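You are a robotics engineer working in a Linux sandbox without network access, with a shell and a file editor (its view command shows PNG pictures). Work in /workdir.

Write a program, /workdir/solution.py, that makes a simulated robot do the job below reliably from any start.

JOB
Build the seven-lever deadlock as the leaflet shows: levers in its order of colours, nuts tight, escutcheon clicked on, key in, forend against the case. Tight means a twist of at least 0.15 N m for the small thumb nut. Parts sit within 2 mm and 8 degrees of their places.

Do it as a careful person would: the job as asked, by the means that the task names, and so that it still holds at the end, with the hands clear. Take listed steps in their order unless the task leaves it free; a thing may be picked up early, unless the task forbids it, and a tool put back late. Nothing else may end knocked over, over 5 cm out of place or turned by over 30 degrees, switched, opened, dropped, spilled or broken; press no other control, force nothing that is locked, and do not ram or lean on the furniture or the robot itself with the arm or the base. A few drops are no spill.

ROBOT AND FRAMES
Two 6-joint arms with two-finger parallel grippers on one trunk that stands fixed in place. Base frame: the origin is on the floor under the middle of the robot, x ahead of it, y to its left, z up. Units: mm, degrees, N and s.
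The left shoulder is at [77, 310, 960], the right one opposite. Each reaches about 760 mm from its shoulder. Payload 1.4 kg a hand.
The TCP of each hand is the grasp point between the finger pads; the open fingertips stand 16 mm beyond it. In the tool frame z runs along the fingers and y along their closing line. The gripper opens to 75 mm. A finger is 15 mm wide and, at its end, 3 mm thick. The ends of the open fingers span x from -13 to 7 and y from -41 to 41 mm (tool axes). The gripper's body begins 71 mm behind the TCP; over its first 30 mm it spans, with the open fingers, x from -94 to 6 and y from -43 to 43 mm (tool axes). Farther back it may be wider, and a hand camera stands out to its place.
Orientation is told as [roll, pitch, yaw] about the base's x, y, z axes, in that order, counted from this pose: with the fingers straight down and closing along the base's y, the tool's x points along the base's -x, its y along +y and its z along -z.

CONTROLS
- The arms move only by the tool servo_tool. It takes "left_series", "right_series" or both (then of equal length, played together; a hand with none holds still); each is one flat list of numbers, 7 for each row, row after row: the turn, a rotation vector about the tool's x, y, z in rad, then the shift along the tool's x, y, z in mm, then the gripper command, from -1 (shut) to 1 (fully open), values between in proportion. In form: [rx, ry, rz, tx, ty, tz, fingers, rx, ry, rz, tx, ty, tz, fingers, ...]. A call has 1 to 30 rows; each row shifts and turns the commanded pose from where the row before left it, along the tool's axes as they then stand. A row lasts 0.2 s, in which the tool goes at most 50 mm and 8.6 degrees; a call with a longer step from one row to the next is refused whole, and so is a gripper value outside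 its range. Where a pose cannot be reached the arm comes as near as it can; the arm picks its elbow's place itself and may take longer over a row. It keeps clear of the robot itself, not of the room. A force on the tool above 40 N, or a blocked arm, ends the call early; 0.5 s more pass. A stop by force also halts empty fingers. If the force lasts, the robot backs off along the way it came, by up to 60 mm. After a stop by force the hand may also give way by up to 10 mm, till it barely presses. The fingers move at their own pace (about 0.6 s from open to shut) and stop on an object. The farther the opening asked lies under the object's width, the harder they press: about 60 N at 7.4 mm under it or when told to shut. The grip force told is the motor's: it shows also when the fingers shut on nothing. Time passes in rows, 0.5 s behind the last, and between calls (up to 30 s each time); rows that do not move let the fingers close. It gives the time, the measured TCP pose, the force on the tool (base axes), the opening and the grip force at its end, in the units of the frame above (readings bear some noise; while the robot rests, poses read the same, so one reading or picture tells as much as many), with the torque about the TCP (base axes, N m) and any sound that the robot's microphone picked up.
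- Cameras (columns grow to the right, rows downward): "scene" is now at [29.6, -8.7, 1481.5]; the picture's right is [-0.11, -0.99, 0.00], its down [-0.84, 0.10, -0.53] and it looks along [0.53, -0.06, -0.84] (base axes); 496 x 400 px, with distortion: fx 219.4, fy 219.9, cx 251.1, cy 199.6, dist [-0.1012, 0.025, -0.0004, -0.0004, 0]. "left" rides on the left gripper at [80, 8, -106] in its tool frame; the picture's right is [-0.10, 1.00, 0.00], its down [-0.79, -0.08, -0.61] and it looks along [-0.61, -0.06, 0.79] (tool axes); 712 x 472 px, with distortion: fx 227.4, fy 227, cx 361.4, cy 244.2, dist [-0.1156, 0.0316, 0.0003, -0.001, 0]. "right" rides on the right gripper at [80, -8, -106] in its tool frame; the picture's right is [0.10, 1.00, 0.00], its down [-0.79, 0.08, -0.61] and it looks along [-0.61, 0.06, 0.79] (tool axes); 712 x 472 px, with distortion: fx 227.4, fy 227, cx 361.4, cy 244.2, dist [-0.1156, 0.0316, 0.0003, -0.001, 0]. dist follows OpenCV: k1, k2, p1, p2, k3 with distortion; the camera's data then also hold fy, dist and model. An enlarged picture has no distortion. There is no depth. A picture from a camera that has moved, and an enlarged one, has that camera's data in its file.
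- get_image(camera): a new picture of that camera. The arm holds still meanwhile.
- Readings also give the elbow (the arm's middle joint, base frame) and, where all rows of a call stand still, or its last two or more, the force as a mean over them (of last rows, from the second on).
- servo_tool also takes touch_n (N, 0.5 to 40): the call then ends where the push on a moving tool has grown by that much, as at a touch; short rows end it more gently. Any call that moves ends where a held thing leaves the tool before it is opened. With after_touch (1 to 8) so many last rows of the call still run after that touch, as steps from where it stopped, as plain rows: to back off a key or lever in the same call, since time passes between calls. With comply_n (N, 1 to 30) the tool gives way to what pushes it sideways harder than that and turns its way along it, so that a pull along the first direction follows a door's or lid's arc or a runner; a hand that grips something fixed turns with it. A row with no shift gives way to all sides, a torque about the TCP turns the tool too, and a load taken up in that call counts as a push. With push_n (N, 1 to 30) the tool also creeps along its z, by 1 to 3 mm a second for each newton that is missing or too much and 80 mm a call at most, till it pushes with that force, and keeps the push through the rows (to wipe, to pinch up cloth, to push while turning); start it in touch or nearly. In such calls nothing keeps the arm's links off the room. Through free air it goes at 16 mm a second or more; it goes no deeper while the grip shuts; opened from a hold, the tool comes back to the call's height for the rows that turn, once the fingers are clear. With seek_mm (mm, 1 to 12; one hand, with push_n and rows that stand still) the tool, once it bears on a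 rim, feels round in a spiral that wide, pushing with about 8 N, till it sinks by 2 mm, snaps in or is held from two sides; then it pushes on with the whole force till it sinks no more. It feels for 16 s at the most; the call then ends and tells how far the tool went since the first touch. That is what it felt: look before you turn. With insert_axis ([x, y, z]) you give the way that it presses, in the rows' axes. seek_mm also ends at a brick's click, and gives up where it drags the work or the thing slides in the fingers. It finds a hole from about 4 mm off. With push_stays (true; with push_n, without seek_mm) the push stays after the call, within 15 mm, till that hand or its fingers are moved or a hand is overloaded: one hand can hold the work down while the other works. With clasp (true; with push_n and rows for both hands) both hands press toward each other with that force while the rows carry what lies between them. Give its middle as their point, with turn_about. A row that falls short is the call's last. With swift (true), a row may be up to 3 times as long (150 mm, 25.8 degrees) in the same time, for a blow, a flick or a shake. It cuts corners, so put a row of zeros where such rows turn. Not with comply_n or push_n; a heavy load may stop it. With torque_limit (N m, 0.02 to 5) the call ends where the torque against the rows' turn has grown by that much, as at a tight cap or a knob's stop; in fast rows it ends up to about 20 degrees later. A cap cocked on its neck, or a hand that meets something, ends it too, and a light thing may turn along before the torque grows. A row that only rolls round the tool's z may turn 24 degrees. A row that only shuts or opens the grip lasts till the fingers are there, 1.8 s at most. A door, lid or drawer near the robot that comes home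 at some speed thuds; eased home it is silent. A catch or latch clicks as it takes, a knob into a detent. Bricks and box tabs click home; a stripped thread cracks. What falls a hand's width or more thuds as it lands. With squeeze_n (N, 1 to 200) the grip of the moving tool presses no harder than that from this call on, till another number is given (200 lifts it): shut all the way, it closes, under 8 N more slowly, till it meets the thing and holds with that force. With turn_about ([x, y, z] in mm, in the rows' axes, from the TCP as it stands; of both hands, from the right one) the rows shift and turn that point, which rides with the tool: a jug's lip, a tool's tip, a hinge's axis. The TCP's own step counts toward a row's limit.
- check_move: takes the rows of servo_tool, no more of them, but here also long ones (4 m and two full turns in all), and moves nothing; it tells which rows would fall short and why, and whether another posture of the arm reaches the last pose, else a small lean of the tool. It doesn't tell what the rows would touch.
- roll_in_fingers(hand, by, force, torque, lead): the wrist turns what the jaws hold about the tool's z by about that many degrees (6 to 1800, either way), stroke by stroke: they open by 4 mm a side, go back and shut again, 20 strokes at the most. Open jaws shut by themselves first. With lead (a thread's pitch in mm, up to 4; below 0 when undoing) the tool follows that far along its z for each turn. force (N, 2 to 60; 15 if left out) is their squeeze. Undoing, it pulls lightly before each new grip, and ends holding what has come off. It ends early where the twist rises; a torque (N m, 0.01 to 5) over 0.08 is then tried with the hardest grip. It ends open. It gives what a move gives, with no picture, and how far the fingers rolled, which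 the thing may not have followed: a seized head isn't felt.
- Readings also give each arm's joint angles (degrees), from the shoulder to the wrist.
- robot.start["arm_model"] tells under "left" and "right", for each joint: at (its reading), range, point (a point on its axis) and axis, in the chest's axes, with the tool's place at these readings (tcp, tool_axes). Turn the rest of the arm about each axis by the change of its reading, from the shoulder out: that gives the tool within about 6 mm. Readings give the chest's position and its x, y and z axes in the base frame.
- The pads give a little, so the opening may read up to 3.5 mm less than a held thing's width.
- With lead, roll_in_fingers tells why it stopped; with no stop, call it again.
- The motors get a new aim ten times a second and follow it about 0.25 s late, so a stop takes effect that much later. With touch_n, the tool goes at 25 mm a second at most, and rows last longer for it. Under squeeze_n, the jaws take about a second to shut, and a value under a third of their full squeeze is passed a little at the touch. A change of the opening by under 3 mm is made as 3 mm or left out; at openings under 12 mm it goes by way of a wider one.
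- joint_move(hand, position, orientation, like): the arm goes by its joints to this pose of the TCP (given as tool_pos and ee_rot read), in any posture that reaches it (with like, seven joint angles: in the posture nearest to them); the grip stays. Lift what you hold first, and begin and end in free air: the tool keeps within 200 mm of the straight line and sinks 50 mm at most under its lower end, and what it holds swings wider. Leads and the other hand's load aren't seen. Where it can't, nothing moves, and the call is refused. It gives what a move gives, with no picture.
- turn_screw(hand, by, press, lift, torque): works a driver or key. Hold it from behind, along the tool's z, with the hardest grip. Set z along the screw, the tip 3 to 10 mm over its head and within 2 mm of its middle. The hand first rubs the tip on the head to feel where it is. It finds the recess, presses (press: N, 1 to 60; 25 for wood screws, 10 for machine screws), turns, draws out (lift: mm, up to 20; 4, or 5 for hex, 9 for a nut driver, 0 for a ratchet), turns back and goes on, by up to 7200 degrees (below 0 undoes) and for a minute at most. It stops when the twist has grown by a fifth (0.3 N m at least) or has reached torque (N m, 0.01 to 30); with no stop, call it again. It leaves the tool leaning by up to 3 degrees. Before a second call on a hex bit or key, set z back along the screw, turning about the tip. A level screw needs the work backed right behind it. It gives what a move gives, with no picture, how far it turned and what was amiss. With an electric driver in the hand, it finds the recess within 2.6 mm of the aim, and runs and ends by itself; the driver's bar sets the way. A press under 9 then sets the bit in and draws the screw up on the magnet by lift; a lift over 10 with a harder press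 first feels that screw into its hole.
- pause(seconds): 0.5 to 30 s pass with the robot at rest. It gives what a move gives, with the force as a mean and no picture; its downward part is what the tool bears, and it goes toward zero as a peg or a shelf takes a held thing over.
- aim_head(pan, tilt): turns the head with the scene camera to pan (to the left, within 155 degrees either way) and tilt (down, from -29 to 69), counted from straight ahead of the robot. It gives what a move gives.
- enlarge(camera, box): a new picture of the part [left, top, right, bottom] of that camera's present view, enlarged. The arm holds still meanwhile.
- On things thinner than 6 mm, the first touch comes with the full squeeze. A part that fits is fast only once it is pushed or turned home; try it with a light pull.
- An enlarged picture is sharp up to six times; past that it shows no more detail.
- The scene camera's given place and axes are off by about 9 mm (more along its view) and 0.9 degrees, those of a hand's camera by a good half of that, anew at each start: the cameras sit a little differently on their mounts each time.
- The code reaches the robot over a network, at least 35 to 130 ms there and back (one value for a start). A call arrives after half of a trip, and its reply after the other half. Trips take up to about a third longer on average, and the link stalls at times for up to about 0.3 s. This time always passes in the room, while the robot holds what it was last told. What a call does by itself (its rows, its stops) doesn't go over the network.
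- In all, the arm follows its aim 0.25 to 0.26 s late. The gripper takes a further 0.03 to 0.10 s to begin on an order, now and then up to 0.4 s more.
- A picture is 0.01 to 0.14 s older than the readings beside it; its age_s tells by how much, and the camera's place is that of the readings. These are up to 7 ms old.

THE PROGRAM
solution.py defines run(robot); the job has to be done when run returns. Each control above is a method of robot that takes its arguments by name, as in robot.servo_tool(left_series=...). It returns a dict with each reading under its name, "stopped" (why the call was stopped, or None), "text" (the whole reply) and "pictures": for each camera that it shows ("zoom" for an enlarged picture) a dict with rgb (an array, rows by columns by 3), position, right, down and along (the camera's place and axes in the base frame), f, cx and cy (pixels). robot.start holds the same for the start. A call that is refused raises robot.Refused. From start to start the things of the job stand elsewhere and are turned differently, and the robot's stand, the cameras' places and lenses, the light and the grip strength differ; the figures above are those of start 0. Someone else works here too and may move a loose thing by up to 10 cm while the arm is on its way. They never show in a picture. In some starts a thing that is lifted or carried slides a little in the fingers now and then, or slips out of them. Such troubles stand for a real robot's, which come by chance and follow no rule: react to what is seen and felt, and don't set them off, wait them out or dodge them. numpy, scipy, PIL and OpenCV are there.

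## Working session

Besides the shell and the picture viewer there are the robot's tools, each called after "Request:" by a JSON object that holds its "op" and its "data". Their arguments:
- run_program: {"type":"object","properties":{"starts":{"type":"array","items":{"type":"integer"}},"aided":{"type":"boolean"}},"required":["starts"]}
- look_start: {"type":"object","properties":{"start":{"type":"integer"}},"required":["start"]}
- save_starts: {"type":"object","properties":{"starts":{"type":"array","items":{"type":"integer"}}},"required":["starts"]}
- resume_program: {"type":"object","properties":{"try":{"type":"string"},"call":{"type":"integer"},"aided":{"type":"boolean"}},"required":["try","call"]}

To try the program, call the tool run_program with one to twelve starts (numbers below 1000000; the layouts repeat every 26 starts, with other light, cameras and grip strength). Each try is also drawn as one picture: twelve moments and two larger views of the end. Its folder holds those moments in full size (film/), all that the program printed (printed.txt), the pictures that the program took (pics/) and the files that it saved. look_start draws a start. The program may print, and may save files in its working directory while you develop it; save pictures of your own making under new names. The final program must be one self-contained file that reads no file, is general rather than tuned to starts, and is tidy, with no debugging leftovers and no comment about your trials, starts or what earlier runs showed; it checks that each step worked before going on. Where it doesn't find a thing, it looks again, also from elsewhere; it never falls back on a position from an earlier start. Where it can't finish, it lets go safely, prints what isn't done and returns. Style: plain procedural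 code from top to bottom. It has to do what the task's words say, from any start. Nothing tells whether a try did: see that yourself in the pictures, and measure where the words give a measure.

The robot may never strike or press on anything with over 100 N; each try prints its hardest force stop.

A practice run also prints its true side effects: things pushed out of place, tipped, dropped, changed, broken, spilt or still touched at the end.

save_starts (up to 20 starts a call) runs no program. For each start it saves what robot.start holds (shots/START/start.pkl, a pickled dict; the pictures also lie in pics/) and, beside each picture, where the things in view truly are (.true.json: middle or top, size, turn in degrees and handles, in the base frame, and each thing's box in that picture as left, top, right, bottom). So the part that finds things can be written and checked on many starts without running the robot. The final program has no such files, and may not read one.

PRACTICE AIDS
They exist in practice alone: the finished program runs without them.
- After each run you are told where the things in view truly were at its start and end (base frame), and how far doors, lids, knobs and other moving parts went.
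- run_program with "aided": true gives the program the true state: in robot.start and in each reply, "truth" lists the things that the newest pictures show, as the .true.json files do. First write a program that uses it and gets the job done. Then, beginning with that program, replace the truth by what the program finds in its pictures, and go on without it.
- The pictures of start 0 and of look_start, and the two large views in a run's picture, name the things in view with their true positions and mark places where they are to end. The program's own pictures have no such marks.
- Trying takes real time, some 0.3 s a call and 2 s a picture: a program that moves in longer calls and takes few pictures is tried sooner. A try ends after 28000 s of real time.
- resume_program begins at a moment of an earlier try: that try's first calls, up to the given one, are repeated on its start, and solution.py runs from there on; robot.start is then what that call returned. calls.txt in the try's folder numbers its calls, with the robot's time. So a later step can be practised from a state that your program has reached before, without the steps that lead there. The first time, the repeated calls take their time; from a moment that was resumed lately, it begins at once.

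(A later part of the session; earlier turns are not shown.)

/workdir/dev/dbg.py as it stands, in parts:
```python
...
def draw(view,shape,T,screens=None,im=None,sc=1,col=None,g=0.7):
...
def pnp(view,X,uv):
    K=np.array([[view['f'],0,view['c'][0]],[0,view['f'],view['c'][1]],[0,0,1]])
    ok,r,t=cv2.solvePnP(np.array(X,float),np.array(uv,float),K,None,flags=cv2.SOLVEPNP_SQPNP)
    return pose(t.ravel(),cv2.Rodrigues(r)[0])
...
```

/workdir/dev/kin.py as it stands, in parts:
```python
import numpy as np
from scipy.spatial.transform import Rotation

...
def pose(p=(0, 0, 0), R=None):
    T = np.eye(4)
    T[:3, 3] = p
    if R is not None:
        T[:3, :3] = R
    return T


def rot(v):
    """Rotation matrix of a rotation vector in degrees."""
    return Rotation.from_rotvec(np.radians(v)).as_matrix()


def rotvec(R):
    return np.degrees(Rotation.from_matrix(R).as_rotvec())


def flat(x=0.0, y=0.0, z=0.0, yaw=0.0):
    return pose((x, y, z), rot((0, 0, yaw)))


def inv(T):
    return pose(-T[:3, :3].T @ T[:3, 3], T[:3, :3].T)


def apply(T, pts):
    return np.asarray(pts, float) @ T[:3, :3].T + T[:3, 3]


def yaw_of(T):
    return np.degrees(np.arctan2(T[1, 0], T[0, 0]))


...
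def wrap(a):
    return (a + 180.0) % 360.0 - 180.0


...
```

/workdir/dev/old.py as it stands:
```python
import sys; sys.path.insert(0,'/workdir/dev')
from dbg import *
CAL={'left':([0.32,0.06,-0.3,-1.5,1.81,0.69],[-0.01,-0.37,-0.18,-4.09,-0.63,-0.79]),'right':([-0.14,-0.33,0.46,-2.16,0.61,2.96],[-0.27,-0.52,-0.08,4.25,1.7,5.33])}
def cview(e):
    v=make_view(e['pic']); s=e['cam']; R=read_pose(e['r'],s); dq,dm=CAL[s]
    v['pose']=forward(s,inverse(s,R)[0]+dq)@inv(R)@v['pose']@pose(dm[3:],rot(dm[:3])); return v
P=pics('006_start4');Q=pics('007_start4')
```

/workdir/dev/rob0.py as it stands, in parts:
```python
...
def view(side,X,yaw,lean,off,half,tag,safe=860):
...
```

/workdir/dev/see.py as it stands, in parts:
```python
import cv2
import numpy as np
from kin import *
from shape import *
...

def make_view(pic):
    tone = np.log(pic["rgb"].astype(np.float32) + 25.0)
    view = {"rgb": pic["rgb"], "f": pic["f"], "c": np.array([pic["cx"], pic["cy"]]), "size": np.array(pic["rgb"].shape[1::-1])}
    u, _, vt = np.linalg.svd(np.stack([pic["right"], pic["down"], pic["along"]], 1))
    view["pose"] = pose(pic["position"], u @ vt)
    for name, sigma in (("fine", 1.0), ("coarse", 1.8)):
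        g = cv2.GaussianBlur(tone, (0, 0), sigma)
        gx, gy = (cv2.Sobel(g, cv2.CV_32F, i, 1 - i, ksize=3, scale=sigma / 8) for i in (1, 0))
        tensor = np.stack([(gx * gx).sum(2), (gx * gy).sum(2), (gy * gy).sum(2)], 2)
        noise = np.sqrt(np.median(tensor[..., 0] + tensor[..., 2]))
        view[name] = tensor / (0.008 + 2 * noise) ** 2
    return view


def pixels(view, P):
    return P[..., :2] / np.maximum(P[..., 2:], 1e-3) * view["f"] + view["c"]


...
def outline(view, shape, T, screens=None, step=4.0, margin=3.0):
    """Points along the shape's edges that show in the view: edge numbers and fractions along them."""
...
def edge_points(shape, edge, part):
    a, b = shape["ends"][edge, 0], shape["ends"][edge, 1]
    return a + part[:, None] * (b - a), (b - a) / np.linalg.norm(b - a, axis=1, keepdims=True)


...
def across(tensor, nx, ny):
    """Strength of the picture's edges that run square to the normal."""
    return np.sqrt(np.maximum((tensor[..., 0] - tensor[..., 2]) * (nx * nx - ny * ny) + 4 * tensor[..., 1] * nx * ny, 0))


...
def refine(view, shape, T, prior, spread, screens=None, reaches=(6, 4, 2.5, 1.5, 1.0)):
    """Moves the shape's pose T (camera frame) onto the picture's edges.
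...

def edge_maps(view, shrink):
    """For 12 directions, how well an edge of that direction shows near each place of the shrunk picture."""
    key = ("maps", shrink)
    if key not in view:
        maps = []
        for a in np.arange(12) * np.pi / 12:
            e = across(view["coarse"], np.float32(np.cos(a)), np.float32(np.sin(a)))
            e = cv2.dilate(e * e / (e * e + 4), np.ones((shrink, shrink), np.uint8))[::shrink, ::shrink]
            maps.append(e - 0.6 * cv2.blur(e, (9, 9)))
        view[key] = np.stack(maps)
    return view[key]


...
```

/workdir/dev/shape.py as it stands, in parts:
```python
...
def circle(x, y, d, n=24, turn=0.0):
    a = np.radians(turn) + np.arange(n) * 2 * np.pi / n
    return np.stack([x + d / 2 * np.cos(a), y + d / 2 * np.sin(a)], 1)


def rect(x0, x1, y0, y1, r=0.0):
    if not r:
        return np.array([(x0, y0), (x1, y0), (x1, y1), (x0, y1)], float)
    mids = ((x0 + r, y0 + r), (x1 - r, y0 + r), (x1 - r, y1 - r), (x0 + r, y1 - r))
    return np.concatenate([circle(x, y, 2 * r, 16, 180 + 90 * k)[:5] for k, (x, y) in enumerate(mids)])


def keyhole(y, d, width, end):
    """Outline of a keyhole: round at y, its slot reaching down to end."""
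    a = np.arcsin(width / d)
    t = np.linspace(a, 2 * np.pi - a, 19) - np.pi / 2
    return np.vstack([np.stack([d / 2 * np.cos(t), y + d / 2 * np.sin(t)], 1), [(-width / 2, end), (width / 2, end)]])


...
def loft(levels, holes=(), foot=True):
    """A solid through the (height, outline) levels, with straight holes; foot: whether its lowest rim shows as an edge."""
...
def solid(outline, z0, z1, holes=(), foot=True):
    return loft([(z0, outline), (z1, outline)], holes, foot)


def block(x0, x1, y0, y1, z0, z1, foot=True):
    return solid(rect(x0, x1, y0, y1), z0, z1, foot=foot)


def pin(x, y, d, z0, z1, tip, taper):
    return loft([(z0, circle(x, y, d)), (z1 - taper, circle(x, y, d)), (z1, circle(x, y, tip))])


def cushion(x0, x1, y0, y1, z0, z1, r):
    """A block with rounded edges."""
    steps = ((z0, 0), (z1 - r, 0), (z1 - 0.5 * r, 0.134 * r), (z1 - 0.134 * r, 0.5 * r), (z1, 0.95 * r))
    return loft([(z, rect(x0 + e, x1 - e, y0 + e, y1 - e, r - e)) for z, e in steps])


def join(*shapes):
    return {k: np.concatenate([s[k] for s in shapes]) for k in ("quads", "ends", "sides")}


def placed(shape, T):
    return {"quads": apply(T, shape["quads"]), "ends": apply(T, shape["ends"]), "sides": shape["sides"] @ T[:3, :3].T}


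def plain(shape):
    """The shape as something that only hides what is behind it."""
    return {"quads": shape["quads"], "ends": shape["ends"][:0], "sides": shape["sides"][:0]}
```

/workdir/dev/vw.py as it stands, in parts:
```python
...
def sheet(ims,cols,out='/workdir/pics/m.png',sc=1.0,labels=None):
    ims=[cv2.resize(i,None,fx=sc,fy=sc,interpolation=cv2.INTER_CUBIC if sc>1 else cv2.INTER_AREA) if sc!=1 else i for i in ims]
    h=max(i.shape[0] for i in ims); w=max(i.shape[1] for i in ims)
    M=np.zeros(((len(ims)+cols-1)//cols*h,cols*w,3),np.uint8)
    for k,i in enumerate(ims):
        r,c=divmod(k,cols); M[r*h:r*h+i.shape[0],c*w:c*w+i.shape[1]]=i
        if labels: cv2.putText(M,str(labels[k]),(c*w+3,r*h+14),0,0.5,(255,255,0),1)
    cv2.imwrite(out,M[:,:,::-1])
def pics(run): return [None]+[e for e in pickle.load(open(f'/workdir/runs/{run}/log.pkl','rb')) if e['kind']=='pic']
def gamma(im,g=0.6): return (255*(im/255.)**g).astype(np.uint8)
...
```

View /workdir/pics/m.png

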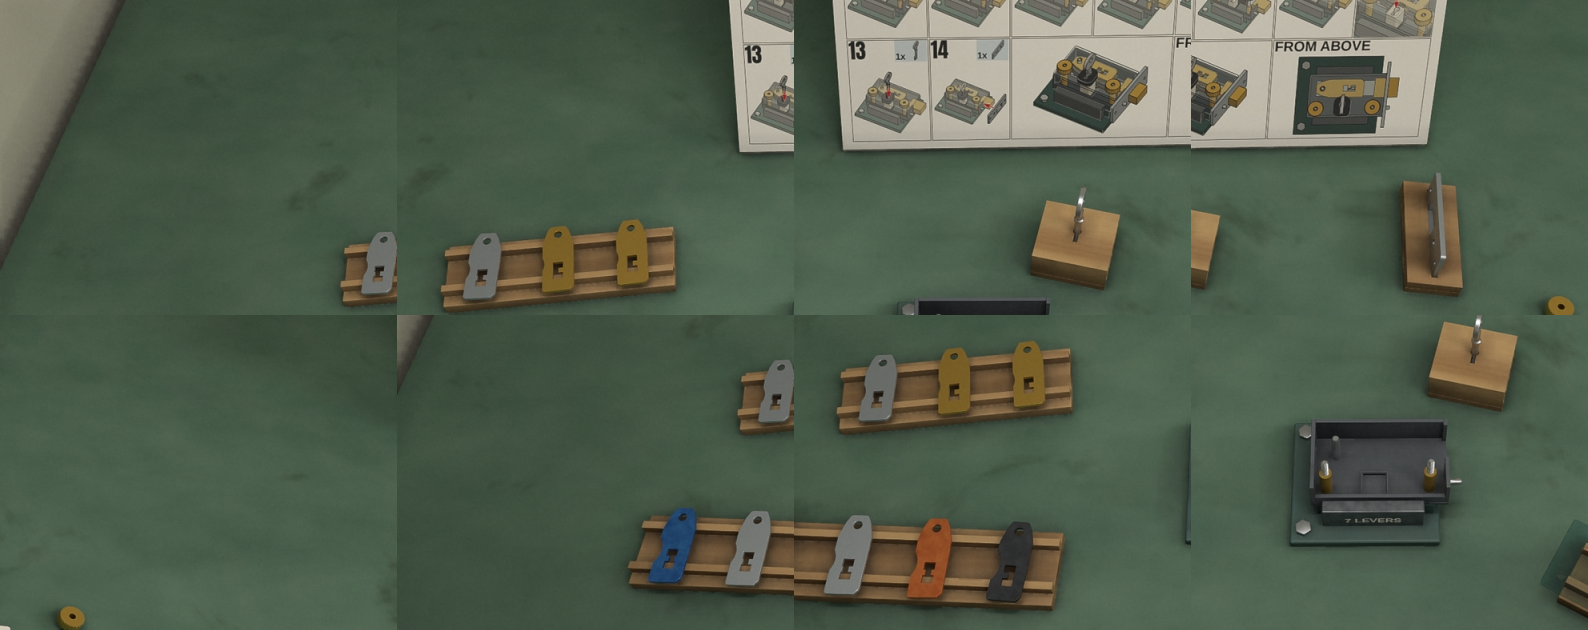

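View /workdir/pics/n.png

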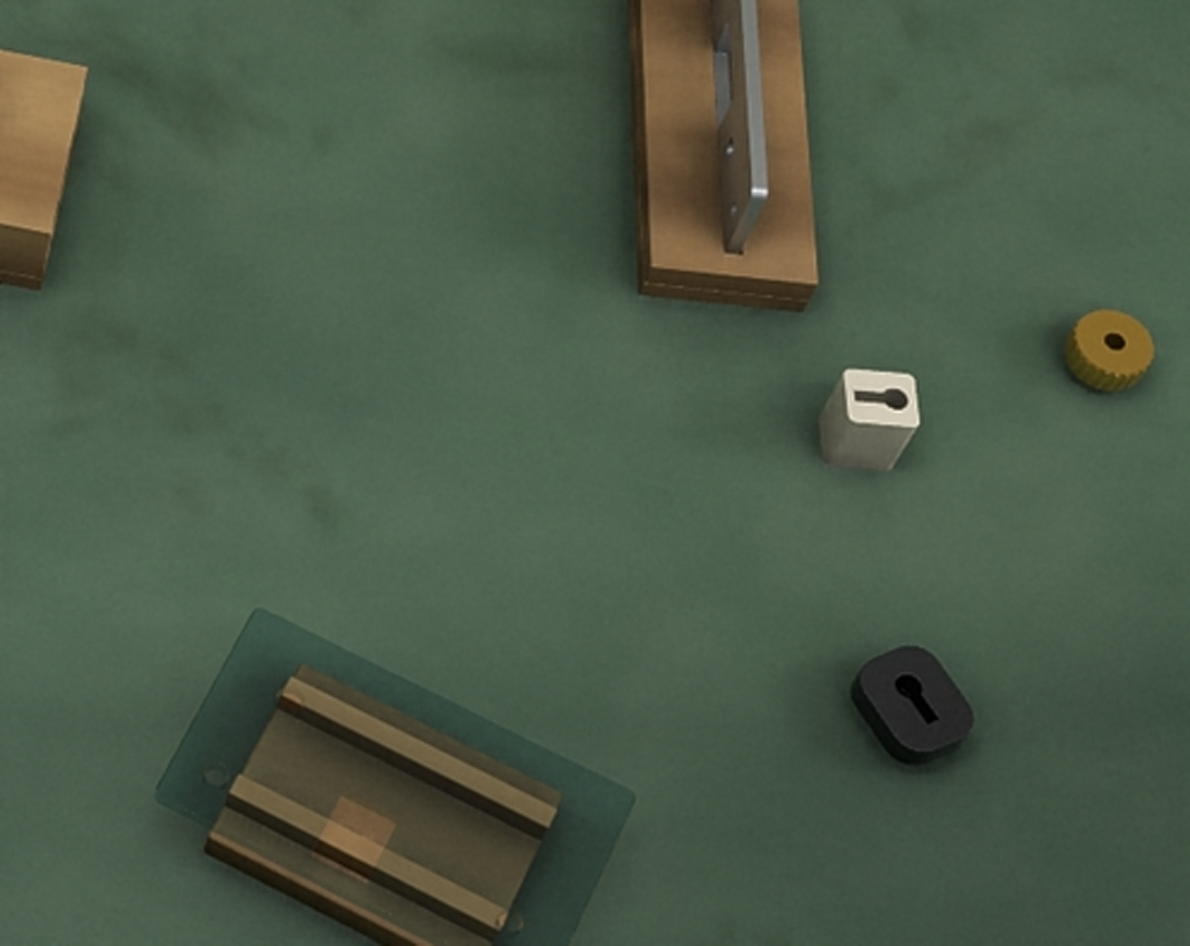

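```bash
cd /workdir; python3 dev/vw.py 006_start4 m 4 0.56 18 19 27 28 30 31 32 33 34 35 36 37 38 21 22 43; ls pics; python3 -c "
import sys; sys.path.insert(0,'dev')
from vw import *
P=pics('006_start4')
for i,e in enumerate(P[1:],1): print(i,e['tag'],e['cam'],end='; ')
"
```

```text
m.png
m2.png
m3.png
n.png
1 finger1 right; 2 fingerz1 right; 3 finger0.2 right; 4 fingerz0.2 right; 5 finger-0.4 right; 6 fingerz-0.4 right; 7 finger-1 right; 8 fingerz-1 right; 9 wide scene; 10 hand0_0 scene; 11 hand90_0 scene; 12 hand0_-50 scene; 13 hand90_-50 scene; 14 hand90_40 scene; 15 case right; 16 case right; 17 case right; 18 slide right; 19 slide right; 20 slide right; 21 guide right; 22 guide right; 23 guide right; 24 cover right; 25 cover right; 26 cover right; 27 nut right; 28 nut right; 29 nut right; 30 esc right; 31 esc right; 32 esc right; 33 key right; 34 key right; 35 key right; 36 forend right; 37 forend right; 38 forend right; 39 lever left; 40 lever left; 41 lever left; 42 lever left; 43 rest left; 44 rest left; 45 case left; 46 case left; 47 case left; 48 case left; 49 case left; 50 dyn left; 51 dyn left; 52 dyn left; 53 dyn left; 54 dyn left; 55 dyn left; 56 dyn left; 57 dyn left; 58 dyn left; 59 dyn left; 60 dyn left; 61 dyn left; 62 dyn left; 63 dyn left; 64 dyn left; 65 dyn left; 66 dyn left; 67 dyn left; 68 dyn left; 69 dyn left; 70 dyn left; 71 dyn left; 72 dyn left; 73 dyn left; 74 dyn left; 75 dyn left; 76 dyn left; 77 dyn left; 78 dyn left; 79 dyn left; 80 dyn left; 81 dyn left; 82 dyn left; 83 dyn left; 84 dyn left; 85 dyn left; 86 dyn left; 87 dyn left; 88 dyn left; 89 dyn left; 90 dyn left; 91 dyn left; 92 dyn left; 93 dyn left; 94 dyn left; 95 dyn left; 96 dyn left; 97 dyn left; 98 dyn left; 99 dyn left; 100 dyn left; 101 dyn left; 102 dyn left; 103 dyn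 left; 104 dyn left; 105 dyn left; 106 dyn left; 107 dyn left; 108 dyn left; 109 dyn left; 
```

View /workdir/pics/m.png

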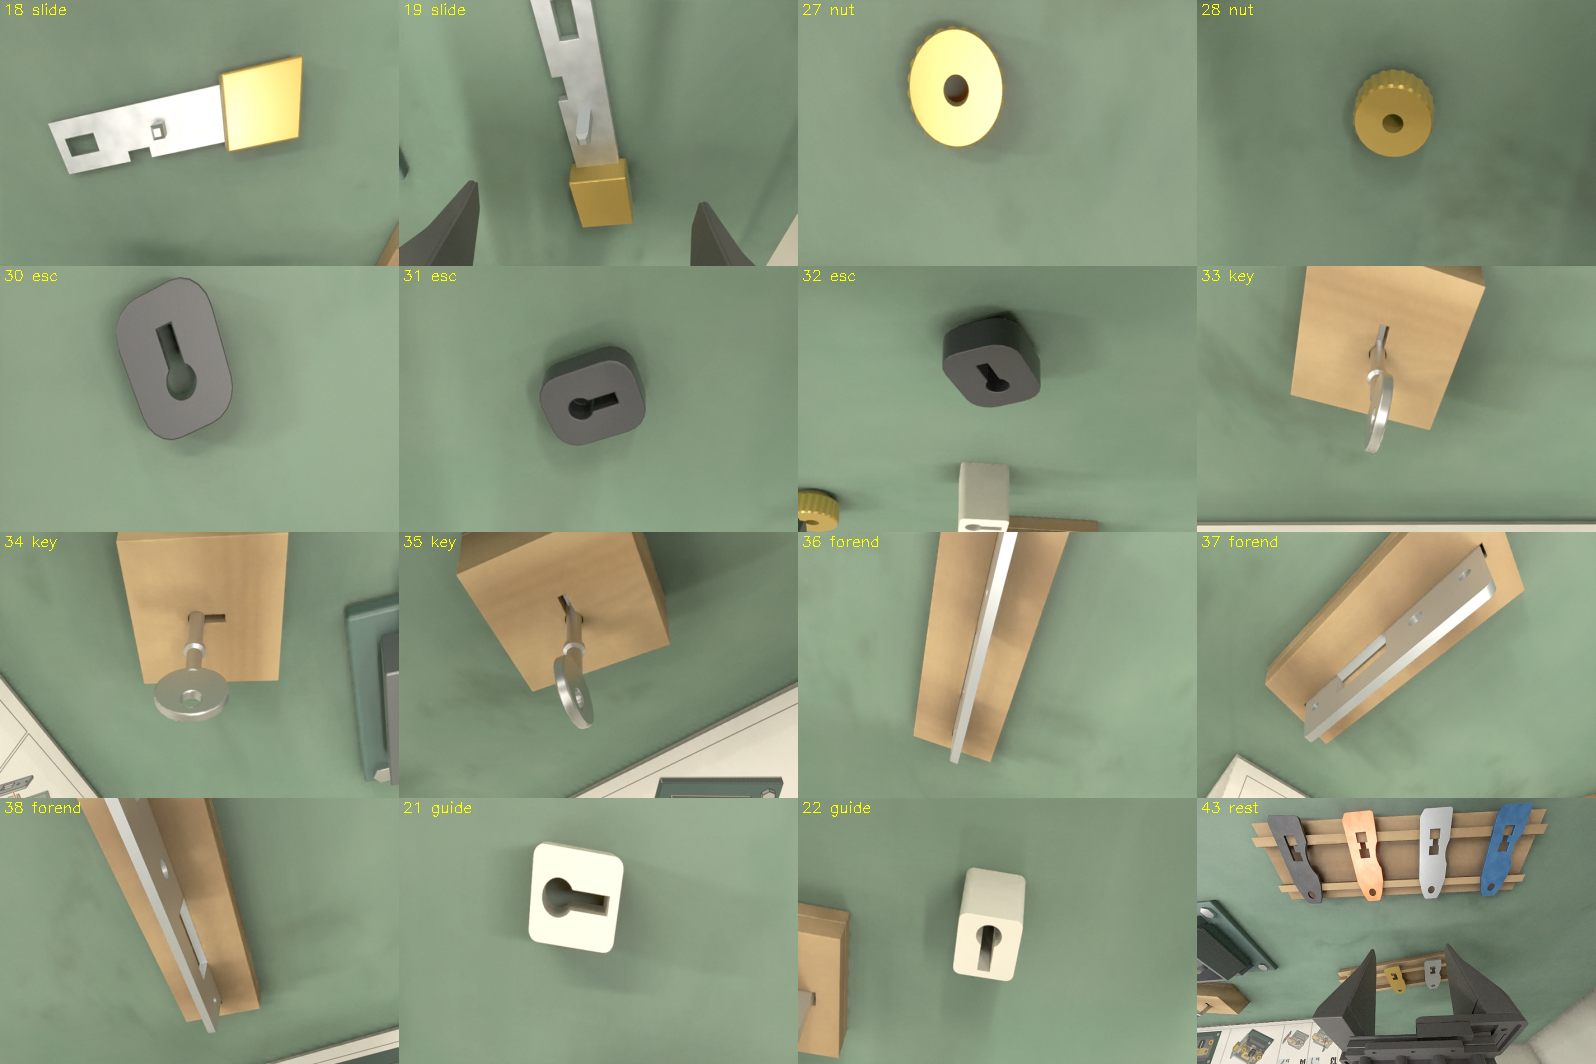

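```bash
cd /workdir; python3 -c "
import sys,pickle; sys.path.insert(0,'dev')
from dbg import *
L=pickle.load(open('dev/layouts.pkl','rb'))
sz={}
for n,l in L.items():
    for t in l['things']: sz.setdefault(t['name'],[]).append((n,t))
for k,v in sz.items():
    c=np.array([t['centre'] for n,t in v]); print(k,len(v),v[0][1]['size'],v[0][1]['foot_top_z'],'x',c[:,0].min(),c[:,0].max(),'y',c[:,1].min(),c[:,1].max(),'yaw',sorted(int(t['yaw']) for n,t in v)[::max(1,len(v)//8)])
for st,pt in (('long lever rest','deadlock lever'),('short lever rest','deadlock lever'),('key stand','deadlock key'),('forend stand','deadlock forend'),('cover rest','deadlock cover')):
    for n,t in sz.get(st,[])[:3]:
        F=inv(flat(*t['centre'][:2],0,t['yaw']))
        print(st,n,[(*apply(F,p['centre'])[:2].round().tolist(),wrap(p['yaw']-t['yaw'])) for m,p in sz[pt] if m==n and np.abs(apply(F,p['centre'])[:2]).min()<12 and np.abs(apply(F,p['centre'])[:2]).max()<100])
P=pics('005_start4')
sheet([P[17]['pic']['rgb']],1,sc=2.6)
"
```

```text
deadlock slide 20 [107.0, 26.0, 23.0] [740.0, 763.0] x 236.0 651.0 y -352.0 160.0 yaw [-178, -170, -143, -105, -66, -9, 2, 13, 102, 110]
key guide 20 [16.0, 18.0, 22.0] [740.0, 762.0] x 239.0 778.0 y -441.0 86.0 yaw [-180, -171, -116, -79, -57, 20, 112, 137, 145, 162]
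deadlock lever 140 [62.0, 24.0, 3.0] [758.0, 761.0] x 190.0 629.0 y 28.0 466.0 yaw [-179, -172, -164, -154, 160, 168, 171, 175, 179]
deadlock cover 20 [100.0, 58.0, 4.0] [758.0, 762.0] x 270.0 594.0 y -279.0 -60.0 yaw [-121, -109, -103, -102, -94, -92, -89, -88, -80, -67]
deadlock key 20 [6.0, 26.0, 70.0] [746.0, 816.0] x 470.0 674.0 y -290.0 -42.0 yaw [-118, -104, -95, -83, -76, -73, -71, -68, -64, -58]
deadlock forend 20 [4.0, 88.0, 34.0] [746.0, 780.0] x 459.0 723.0 y -434.0 -161.0 yaw [-126, -112, -102, -98, -88, -81, -80, -73, -69, -53]
small thumb nut 40 [21.0, 21.0, 11.0] [740.0, 751.0] x 197.0 597.0 y -474.0 -138.0 yaw [-176, -124, -90, -44, 9, 39, 79, 122]
keyhole escutcheon 20 [22.0, 27.0, 12.0] [740.0, 752.0] x 281.0 690.0 y -354.0 -141.0 yaw [-118, -112, -95, -78, -67, 58, 106, 120, 160, 175]
long lever rest 7 [236.0, 58.0, 18.0] [740.0, 758.0] x 263.0 418.0 y 151.0 311.0 yaw [-107, -103, -102, -101, -98, -86, -72]
short lever rest 1 [180.0, 58.0, 18.0] [740.0, 758.0] x 418.0 418.0 y 250.0 250.0 yaw [-93]
cover rest 9 [70.0, 54.0, 18.0] [740.0, 758.0] x 270.0 540.0 y -279.0 -60.0 yaw [-121, -102, -102, -94, -92, -88, -84, -67, -63]
latch plate 3 [64.0, 32.0, 4.0] [758.0, 762.0] x 385.0 435.0 y -711.0 -611.0 yaw [3, 3, 3]
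long lever rest 0 [(29.0, 1.0, -88.0), (-87.0, -0.0, -89.0), (87.0, 1.0, -93.0), (-29.0, 0.0, -89.0)]
long lever rest 1 [(29.0, -1.0, -88.0), (-88.0, 0.0, -89.0), (87.0, -0.0, -93.0), (-30.0, 0.0, -89.0)]
long lever rest 8 [(30.0, 1.0, -88.0), (-86.0, 1.0, -89.0), (87.0, 1.0, -93.0), (-29.0, 1.0, -89.0)]
short lever rest 2 [(-58.0, -0.0, -93.0), (58.0, 0.0, -88.0), (0.0, 0.0, -88.0)]
cover rest 3 [(-0.0, 0.0, 0.0)]
cover rest 4 [(0.0, 0.0, 0.0)]
cover rest 5 [(0.0, -0.0, 0.0)]
```

View /workdir/pics/m.png

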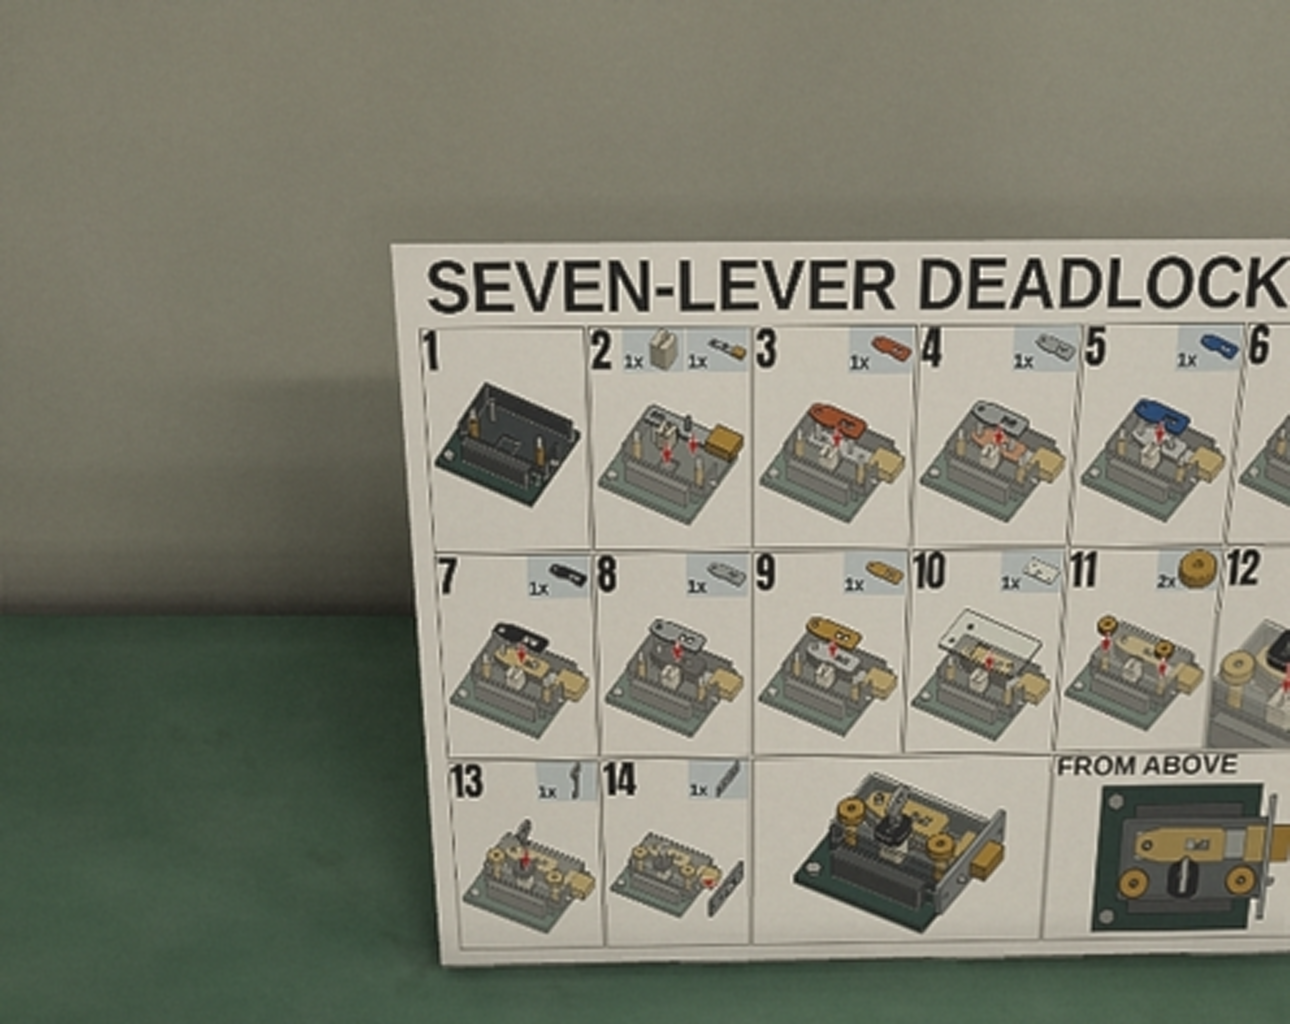

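```bash
cd /workdir/dev; mkdir -p old; cp kin.py shape.py see.py old/; mv c1.py c2.py d?.py k0.py l?.py t?.py w1.py old/ 2>/dev/null
python3 - <<'E'
import re
s=open('kin.py').read()
s=s.replace("import numpy as np\n","import cv2\nimport numpy as np\n",1)
s=s.replace("return Rotation.from_rotvec(np.radians(v)).as_matrix()","return cv2.Rodrigues(np.radians(np.array(v, float)))[0]")
s=s.replace("return np.degrees(Rotation.from_matrix(R).as_rotvec())","return np.degrees(Rotation.from_matrix(R).as_rotvec())")
open('kin.py','w').write(s)
s=open('see.py').read()
s=s[:s.index("def edge_maps")]
a=s.index("def make_view"); b=s.index("def pixels")
s=s[:a]+'''def gradients(tone, sigma):
    """The colour gradients' products xx, xy and yy, in units of the picture's noise."""
    g = cv2.GaussianBlur(tone, (0, 0), sigma)
    gx, gy = (cv2.Sobel(g, cv2.CV_32F, i, 1 - i, ksize=3, scale=sigma / 8) for i in (1, 0))
    tensor = np.stack([np.einsum("ijk,ijk->ij", a, b) for a, b in ((gx, gx), (gx, gy), (gy, gy))], 2)
    noise = np.sqrt(np.median(tensor[::3, ::3, 0] + tensor[::3, ::3, 2]))
    return tensor / np.float32(0.008 + 2 * noise) ** 2


def camera_pose(pic):
    u, _, vt = np.linalg.svd(np.stack([pic["right"], pic["down"], pic["along"]], 1))
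    return pose(pic["position"], u @ vt)


def make_view(pic):
    tone = np.log(pic["rgb"].astype(np.float32) + 25.0)
    return {"rgb": pic["rgb"], "tone": tone, "fine": gradients(tone, 1.0), "coarse": gradients(tone, 1.8),
            "f": pic["f"], "c": np.array([pic["cx"], pic["cy"]]), "size": np.array(tone.shape[1::-1]), "pose": camera_pose(pic)}


'''+s[b:]
s+='''def plane_edges(view, F, half, cell):
    """For 12 directions, how well an edge shows at each cell of the picture laid onto the xy plane of F."""
    K = np.array([[view["f"], 0, view["c"][0]], [0, view["f"], view["c"][1]], [0, 0, 1]])
    H = K @ F[:3, [0, 1, 3]] @ np.array([[cell / 2, 0, -half[0] * cell], [0, cell / 2, -half[1] * cell], [0, 0, 1]])
    size, flags = (4 * int(half[0]) + 2, 4 * int(half[1]) + 2), cv2.WARP_INVERSE_MAP | cv2.INTER_LINEAR
    tensor = gradients(cv2.warpPerspective(view["tone"], H, size, flags=flags, borderMode=cv2.BORDER_REFLECT), 1.0)
    tensor *= cv2.warpPerspective(np.ones(view["tone"].shape[:2], np.float32), H, size, flags=flags)[..., None]
    maps = []
    for a in np.arange(12) * np.pi / 12:
        e = across(tensor, np.float32(np.cos(a)), np.float32(np.sin(a))) ** 2
        e = cv2.dilate(e / (e + 3), np.ones((3, 3), np.uint8))[::2, ::2]
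        maps.append(e - 0.6 * cv2.blur(e, (9, 9)))
    return maps


def scan(view, shape, guess, radius, turn, screens=None, count=3):
    """The likeliest poses of a shape that is slid in its xy plane by up to radius and turned in it by up to turn."""
    X, _ = edge_points(shape, *outline(view, shape, guess, screens, margin=-1e4))
    if len(X) < 12:
        return []
    F = guess @ flat(z=np.median(X[:, 2]))
    eye = inv(F)[:3, 3]
    cell = 2.8 * F[2, 3] / view["f"]
    step = np.degrees(2.5 * cell / np.linalg.norm(X[:, :2], axis=1).max())
    n = int(np.ceil(turn / step - 0.5))
    yaws = np.arange(-n, n + 1) * turn / (n + 0.5)
    patterns = []
    for yaw in yaws:
        T = guess @ flat(yaw=yaw)
        X, along = edge_points(shape, *outline(view, shape, T, screens, step=max(4.0, len(X) / 30) if False else 6.0, margin=-1e4))
        a, b = (apply(inv(F) @ T, p) - eye for p in (X, X + 0.05 * along))
        a, b = (eye[:2] - p[:, :2] * eye[2] / p[:, 2:] for p in (a, b))
        way = np.round(np.arctan2(b[:, 0] - a[:, 0], a[:, 1] - b[:, 1]) / np.pi * 12).astype(int) % 12
        patterns.append(np.c_[way, np.clip(np.round(a / cell), -400, 400).astype(int)])
    r = np.ceil(np.ones(2) * radius / cell).astype(int)
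    pad = np.abs(np.concatenate(patterns)[:, 1:]).max(0)
    maps = plane_edges(view, F, r + pad, cell)
    found = []
    for yaw, pattern in zip(yaws, patterns):
        total = np.zeros(2 * r[::-1] + 1, np.float32)
        for k, u, v in pattern + (0, *pad):
            total += maps[k][v:v + 2 * r[1] + 1, u:u + 2 * r[0] + 1]
        for _ in range(count):
            _, top, _, (u, v) = cv2.minMaxLoc(total)
            found.append((top / max(len(pattern), 1), u, v, yaw))
            total[max(v - 3, 0):v + 4, max(u - 3, 0):u + 4] = -1e9
    best = []
    for _, u, v, yaw in sorted(found, reverse=True):
        if len(best) < count and all(max(abs(u - a), abs(v - b)) > 3 or abs(wrap(yaw - c)) > 2.5 * step for a, b, c in best):
            best.append((u, v, yaw))
    return [guess @ flat((u - r[0]) * cell, (v - r[1]) * cell, 0, yaw) for u, v, yaw in best]


def search(view, shape, guess, radius, turn, spread, screens=None, count=3):
    """The best fit of the shape near the guess, and its score."""
    fits = [refine(view, shape, T, T, spread, screens) for T in scan(view, shape, guess, radius, turn, screens, count)]
    return max(fits, key=lambda fit: fit[1], default=(guess, 0.0))
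'''
s=s.replace("step=max(4.0, len(X) / 30) if False else 6.0","step=6.0")
open('see.py','w').write(s)
E
cat > parts.py <<'E'
from shape import *

# ---------------------------------------------------------------- the kit
# Each part's frame lies under its middle, with the axes that it has in the lock.
# The lock's frame lies on the table under the case: x runs toward the bolt, y toward the levers.
TABLE = 740.0
FLOOR, RIM, LEVER, TAIL, COVER = 25.5, 48.97, 2.85, 2.8, 4.0
PIVOT, POCKET, STUDS = (-32.1, 10.05), (-4.4, -14.95), ((-39.17, -16.99), (36.05, -15.97))
STUD_TOP = 64.1
BELLIES = ((1.2, 6.5), (2.1, 7.5), (2.9, 9.0), (3.6, 10.3), (4.3, 11.0))


def upright(shape):
    """Stands a shape that was drawn lying down on edge: its x, y and z become y, z and x."""
    return placed(shape, pose(R=[[0, 0, 1], [1, 0, 0], [0, 1, 0]]))


def case_shape():
    x, y = POCKET
    wall = [(-50, -29), (-47.24, -29), (-47.24, 26.24), (47.24, 26.24), (47.24, 23.57), (50, 23.57), (50, 29), (-50, 29)]
    return join(cushion(-65.9, 43.4, -51.27, 51.27, 0, 8.6, 2.15),
                *[solid(circle(-56.24, side * 41.12, 12, 6, -7.5), 8, 12.36) for side in (-1, 1)],
                block(-41.87, 31.84, -38.6, -29.35, 8, 29.9), block(-41.87, 31.84, 29.35, 38.6, 8, 29.9),
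                block(-46, 37.5, -28.1, 28.1, 8, 22.8), block(-50, 50, -29, 29, 22.8, FLOOR),
                solid(wall, FLOOR, 48.6), block(-47.24, 47.24, -29, -26.24, FLOOR, 34.48), block(47.24, 50, -29, -3.46, FLOOR, 48.6),
                solid(rect(x - 9.6, x + 9.6, y - 10.3, y + 10.3), FLOOR, 27.9, [rect(x - 8.84, x + 8.84, y - 9.51, y + 9.51)]),
                pin(*PIVOT, 6, FLOOR, 52.45, 4.16, 1.92), upright(pin(-16.4, 36.4, 4, 50, 61, 2.4, 2)),
                *[solid(circle(*stud, 9.07), FLOOR, RIM) for stud in STUDS], *[pin(*stud, 5, RIM, STUD_TOP, 3, 1.2) for stud in STUDS])


def lever_shape(cut):
    depth, half = BELLIES[cut]
    belly = [(5 + half * t, -12 + depth * (1 - t * t)) for t in np.linspace(-1, 1, 7)]
    edge = [(-31, 5.8), (-31, -5.8), (-25, -9), (-14, -12), *belly, (30, -12), (31, -10.5), (31, 9), (27, 12), (-14, 12), (-25, 9)]
    low, high = 0.95 * (cut - 2) - 2, 0.95 * (cut - 2) + 2
    gate = [(3.8, -4), (9.6, -4), (9.6, low), (14, low), (14, -4), (19.8, -4), (19.8, 4), (14, 4), (14, high), (9.6, high), (9.6, 4), (3.8, 4)]
    return solid(edge, 0, LEVER, [circle(-23, 0, 6.5), gate])


def slide_shape():
    tail = [(-53.5, -10), (-23, -10), (-23, -6), (-12.7, -6), (-12.7, -10), (22.5, -10), (22.5, 10), (-53.5, 10)]
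    stump = [(z, rect(-5.6 - r, -5.6 + r, -r, r)) for z, r in ((TAIL, 2), (21, 2), (23, 1.4))]
    return join(solid(tail, 0, TAIL, [rect(-49, -35.5, -3.5, 3.5)]), loft(stump), block(22.5, 53.5, -13, 13, 0, 14.5))


def cover_shape():
    x, y = POCKET
    holes = [circle(*PIVOT, 7), rect(x - 7.35, x + 7.35, y - 9.8, y + 9.8), *[circle(*stud, 5.6) for stud in STUDS]]
    return solid(rect(-50, 50, -29, 29, 2), 0, COVER, holes)


def key_shape():
    return join(solid(circle(0, 0, 5.5), 0, 45), block(-1.2, 1.2, -9.5, -2.5, 1, 20), solid(circle(0, 0, 6.5), 36, 38),
                upright(solid(circle(0, 57, 26), -2, 2, [circle(0, 60, 7)])))


def forend_shape():
    holes = [rect(-3.5, 23.5, 6, 21.5), circle(-16.4, 17, 5), circle(-37, 17, 4.5), circle(37, 17, 4.5)]
    return upright(solid(rect(-44, 44, 0, 34, 3), -2, 2, holes))


def finger_shape():
    levels = ((-48, -66, 6.5, 1.5, 23), (-32, -46, 6.5, 1.0, 16.2), (-10.6, -27.8, 6.5, 0.2, 7.2), (7, -12.9, 6.5, 0, 3.85),
              (15.16, -5.6, 6.16, 0, 2.5), (16, -3.05, 5, 0.64, 2.3))
    return loft([(z, rect(back, front, inner, outer)) for z, back, front, inner, outer in levels], foot=False)


def fingers(opening):
    """Both fingers in the tool's frame."""
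    one = placed(SHAPES["finger"], flat(y=opening / 2))
    other = placed(one, np.diag([1.0, -1, 1, 1]))
    return {**join(one, {**other, "quads": other["quads"][:, ::-1]}), "crease": -2}


SHAPES = {
    "case": case_shape(),
    "guide": solid(rect(-8, 8, -9, 9, 2), 0, 22, [keyhole(3.5, 6.5, 3.3, -7)]),
    "slide": slide_shape(),
    "lever": lever_shape(2),
    "cover": cover_shape(),
    "nut": solid(circle(0, 0, 21), 0, 11, [circle(0, 0, 5.3)]),
    "escutcheon": join(solid(rect(-11, 11, -13.5, 13.5, 7), 4, 12, [keyhole(3.2, 6.8, 3.6, -7.3)]), block(-7, 7, -9, 9, 0, 4)),
    "key": key_shape(),
    "forend": forend_shape(),
    "finger": finger_shape(),
}
# What some of the parts rest on at first, in the part's frame, and how high it holds them.
STANDS = {
    "lever": (18.0, plain(join(block(-29, 29, -31, 31, -18, -8), block(-20, -14, -31, 31, -8, 0), block(14, 20, -31, 31, -8, 0)))),
    "cover": (18.0, join(block(-35, 35, -27, 27, -18, -8), block(-35, 35, -17.2, -11.8, -8, 0), block(-35, 35, 11.8, 17.2, -8, 0))),
    "key": (6.0, block(-25, 25, -25, 25, -6, 22)),
    "forend": (6.0, block(-17, 17, -52, 52, -6, 8)),
}
E
cat > s1.py <<'E'
from old import *
from parts import *
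import time
TR={'slide':(294,26,740,102),'guide':(452,-313,740,174),'escutcheon':(373,-308,740,-67),'cover':(344,-174,758,-121),'key':(538,-81,746,-104),'forend':(547,-292,746,-98),'nut':(262,-148,740,0)}
ims=[]
for k,ids in dict(slide=(18,19),guide=(21,22),cover=(24,25),nut=(27,28),escutcheon=(30,32),key=(33,34,35),forend=(36,37,38)).items():
    for i in ids:
        v=cview(P[i]); sh=SHAPES[k]
        if k in STANDS: sh=join(sh,STANDS[k][1])
        t=time.time(); T,s=search(v,sh,inv(v['pose'])@flat(*TR[k]),15,6,(1,1,5,5,5,2))
        W=v['pose']@T; print(k,i,round(s,2),W[:3,3]-TR[k][:3],round(yaw_of(W)-TR[k][3],1),round(time.time()-t,2))
        ims.append(draw(v,sh,T))
sheet(ims,4,sc=0.56)
E
mv old old_files; python3 s1.py
```

```text
slide 18 0.75 [8.14 1.08 0.88] -0.2 0.07
slide 19 0.64 [ 7.34  4.59 -0.04] -0.1 0.08
guide 21 0.93 [ 7.91 -0.71  1.35] 0.2 0.06
guide 22 0.91 [ 7.61 -1.44 -0.18] 0.1 0.06
cover 24 0.75 [ 6.69 -0.09 -0.4 ] 0.8 0.19
cover 25 0.68 [ 6.56  0.61 -1.45] 0.8 0.2
nut 27 0.49 [ 6.44  0.12 -0.59] 4.7 0.05
nut 28 0.44 [ 6.29  0.27 -1.2 ] -0.8 0.05
escutcheon 30 0.74 [ 6.37 -0.78 -0.37] 0.6 0.07
escutcheon 32 0.74 [ 7.72 -0.54 -4.25] 0.1 0.06
key 33 0.37 [ 6.12 -4.09  3.3 ] -0.2 0.1
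key 34 0.36 [ 6.8  -5.84  1.46] -0.0 0.1
key 35 0.31 [11.62  4.52 -0.89] -0.1 0.1
forend 36 0.45 [9.23 2.04 0.5 ] 0.4 0.13
forend 37 0.59 [ 8.66 -2.68 -1.39] 0.4 0.14
forend 38 0.68 [7.65 3.38 2.26] 0.4 0.15
```

View /workdir/pics/m.png

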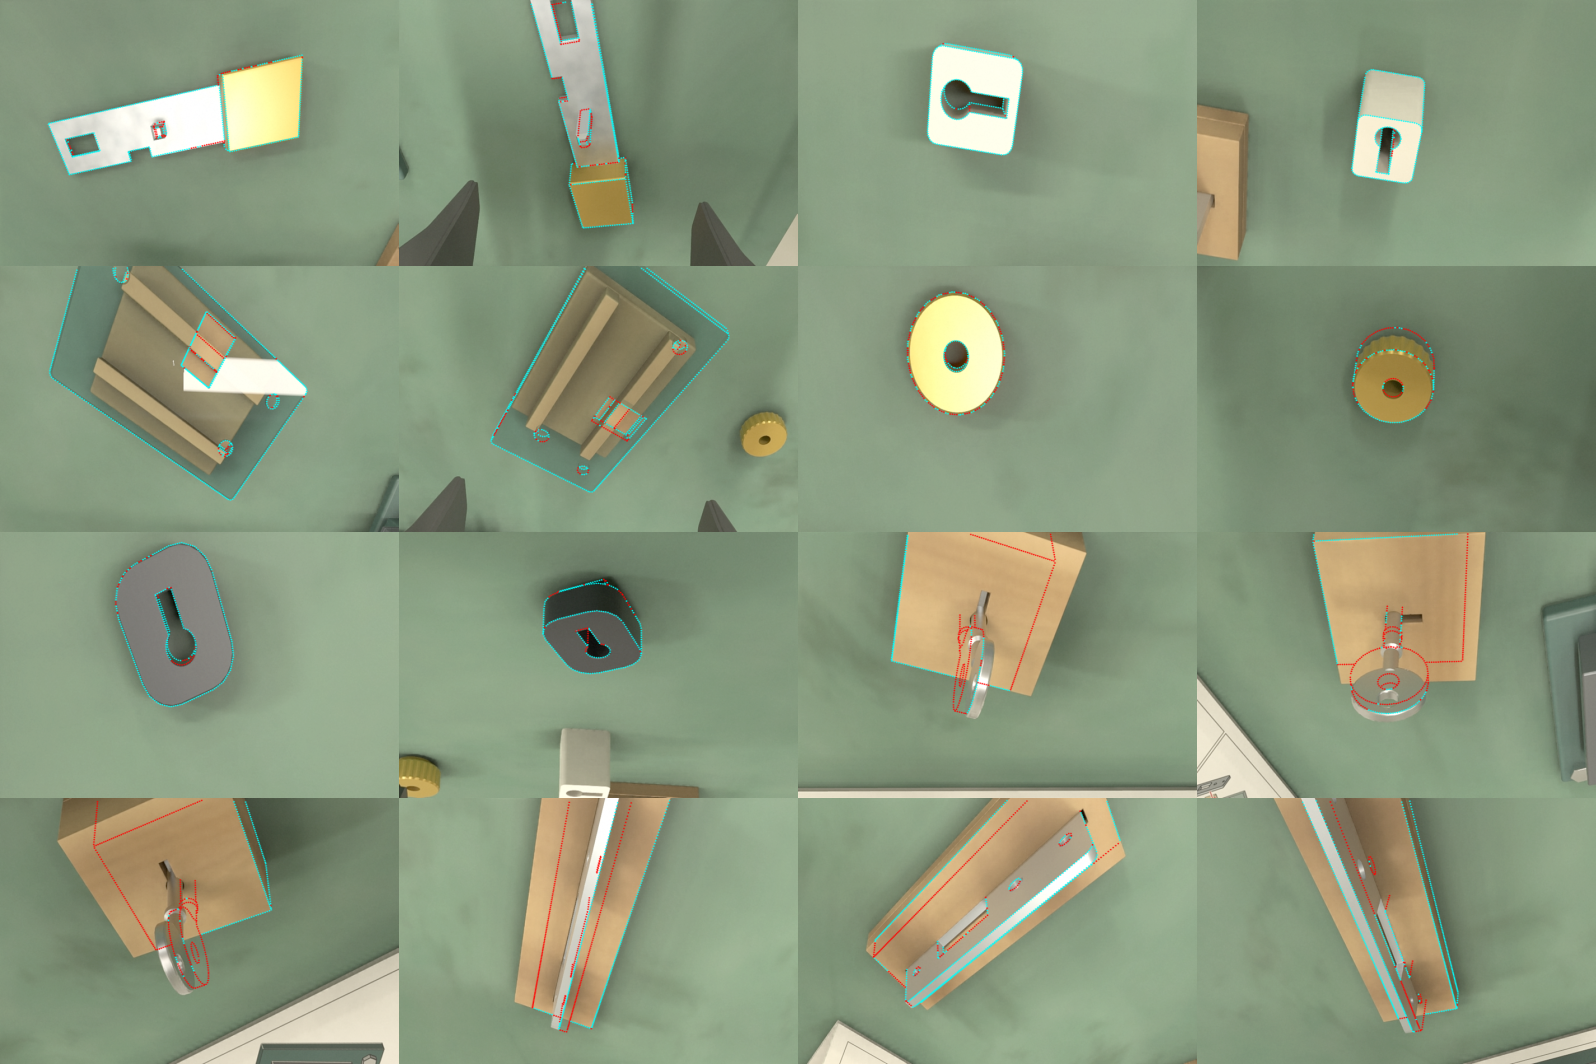

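```bash
cd /workdir/dev; cat > m1.py <<'E'
from old import *
from parts import *
import pickle
L=pickle.load(open('layouts.pkl','rb'))
def stitch(pics, f=1400.0):
    lo = np.min([-np.array([p["cx"], p["cy"]]) / p["f"] for p in pics], 0)
    hi = np.max([(np.array(p["rgb"].shape[1::-1]) - (p["cx"], p["cy"])) / p["f"] for p in pics], 0)
    size = tuple(int(n) for n in (hi - lo) * f)
    total, weight = np.zeros((*size[::-1], 3), np.float32), np.full(size[::-1], 1e-6, np.float32)
    for p in pics:
        k = f / p["f"]
        M = np.array([[k, 0, -k * p["cx"] - lo[0] * f], [0, k, -k * p["cy"] - lo[1] * f]])
        h, w = p["rgb"].shape[:2]
        fade = np.outer(*[np.minimum(np.minimum(np.arange(n), np.arange(n)[::-1]), 20) for n in (h, w)]).astype(np.float32)
        fade = cv2.warpAffine(fade, M, size)
        total += fade[..., None] * cv2.warpAffine(p["rgb"], M, size, flags=cv2.INTER_CUBIC)
        weight += fade
    return {**pics[0], "rgb": (total / weight[..., None]).astype(np.uint8), "f": f, "cx": -lo[0] * f, "cy": -lo[1] * f}
def crop(v,T,half):
    u=pixels(v,T[:3,3]).astype(int); h=int(half*v['f']/T[2,3]); a=np.maximum(u-h,0); b=u+h
    w={k:(x[a[1]:b[1],a[0]:b[0]].copy() if k in('rgb','tone','fine','coarse') else x) for k,x in v.items()}
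    w['c']=v['c']-a; w['size']=np.array(w['rgb'].shape[1::-1]); return w
if __name__=='__main__':
  OUT={}
  for n in (0,2,3,4,5,6,7,8):
    E=pics(f'005_start{n}'); v=make_view(stitch([e['pic'] for e in E[1:] if e['tag']=='tile']))
    C=inv(v['pose']); X=[];U=[]
    for t in L[n]['things']:
        k={'deadlock slide':'slide','key guide':'guide','keyhole escutcheon':'escutcheon','deadlock lever':'lever','small thumb nut':'nut'}.get(t['name'])
        if k:
            W=flat(*t['centre'][:2],t['foot_top_z'][0],t['yaw']); T,s=search(v,SHAPES[k],C@W,27,1,(1,1,2,5,5,3))
            if s>0.5: X.append(W[:3,3]);U.append(pixels(v,T[:3,3]))
    C=pnp(v,X,U); print(n,len(X),np.abs(pixels(v,apply(C,X))-U).max().round(1),inv(C)[:3,3]-v['pose'][:3,3],v['size'])
    for t in L[n]['things']:
        W=flat(*t['centre'][:2],t['foot_top_z'][0],t['yaw']); OUT.setdefault(t['name'],[]).append((crop(v,C@W,75),C@W))
  pickle.dump(OUT,open('crops.pkl','wb'))
  sheet([cv2.resize(gamma(v['rgb'],.7),(260,260)) for k in('deadlock key','deadlock forend','deadlock slide') for v,T in OUT[k][:6]],6)
E
python3 m1.py
```

```text
0 12 0.9 [-2.59  3.63  2.49] [2067  942]
2 12 1.3 [-4.61 -8.6  -1.97] [2072  939]
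3 11 1.3 [  9.82   1.39 -17.89] [2064  939]
4 12 1.6 [-11.72   1.71   3.23] [2073  939]
5 12 1.1 [ 6.27 -7.24 -8.66] [2073  937]
6 12 1.0 [ 1.51 -1.13 -9.82] [2075  938]
7 12 0.9 [0.4  5.77 7.11] [2070  937]
8 12 0.7 [ 1.95 -0.55 -5.35] [2073  937]
```

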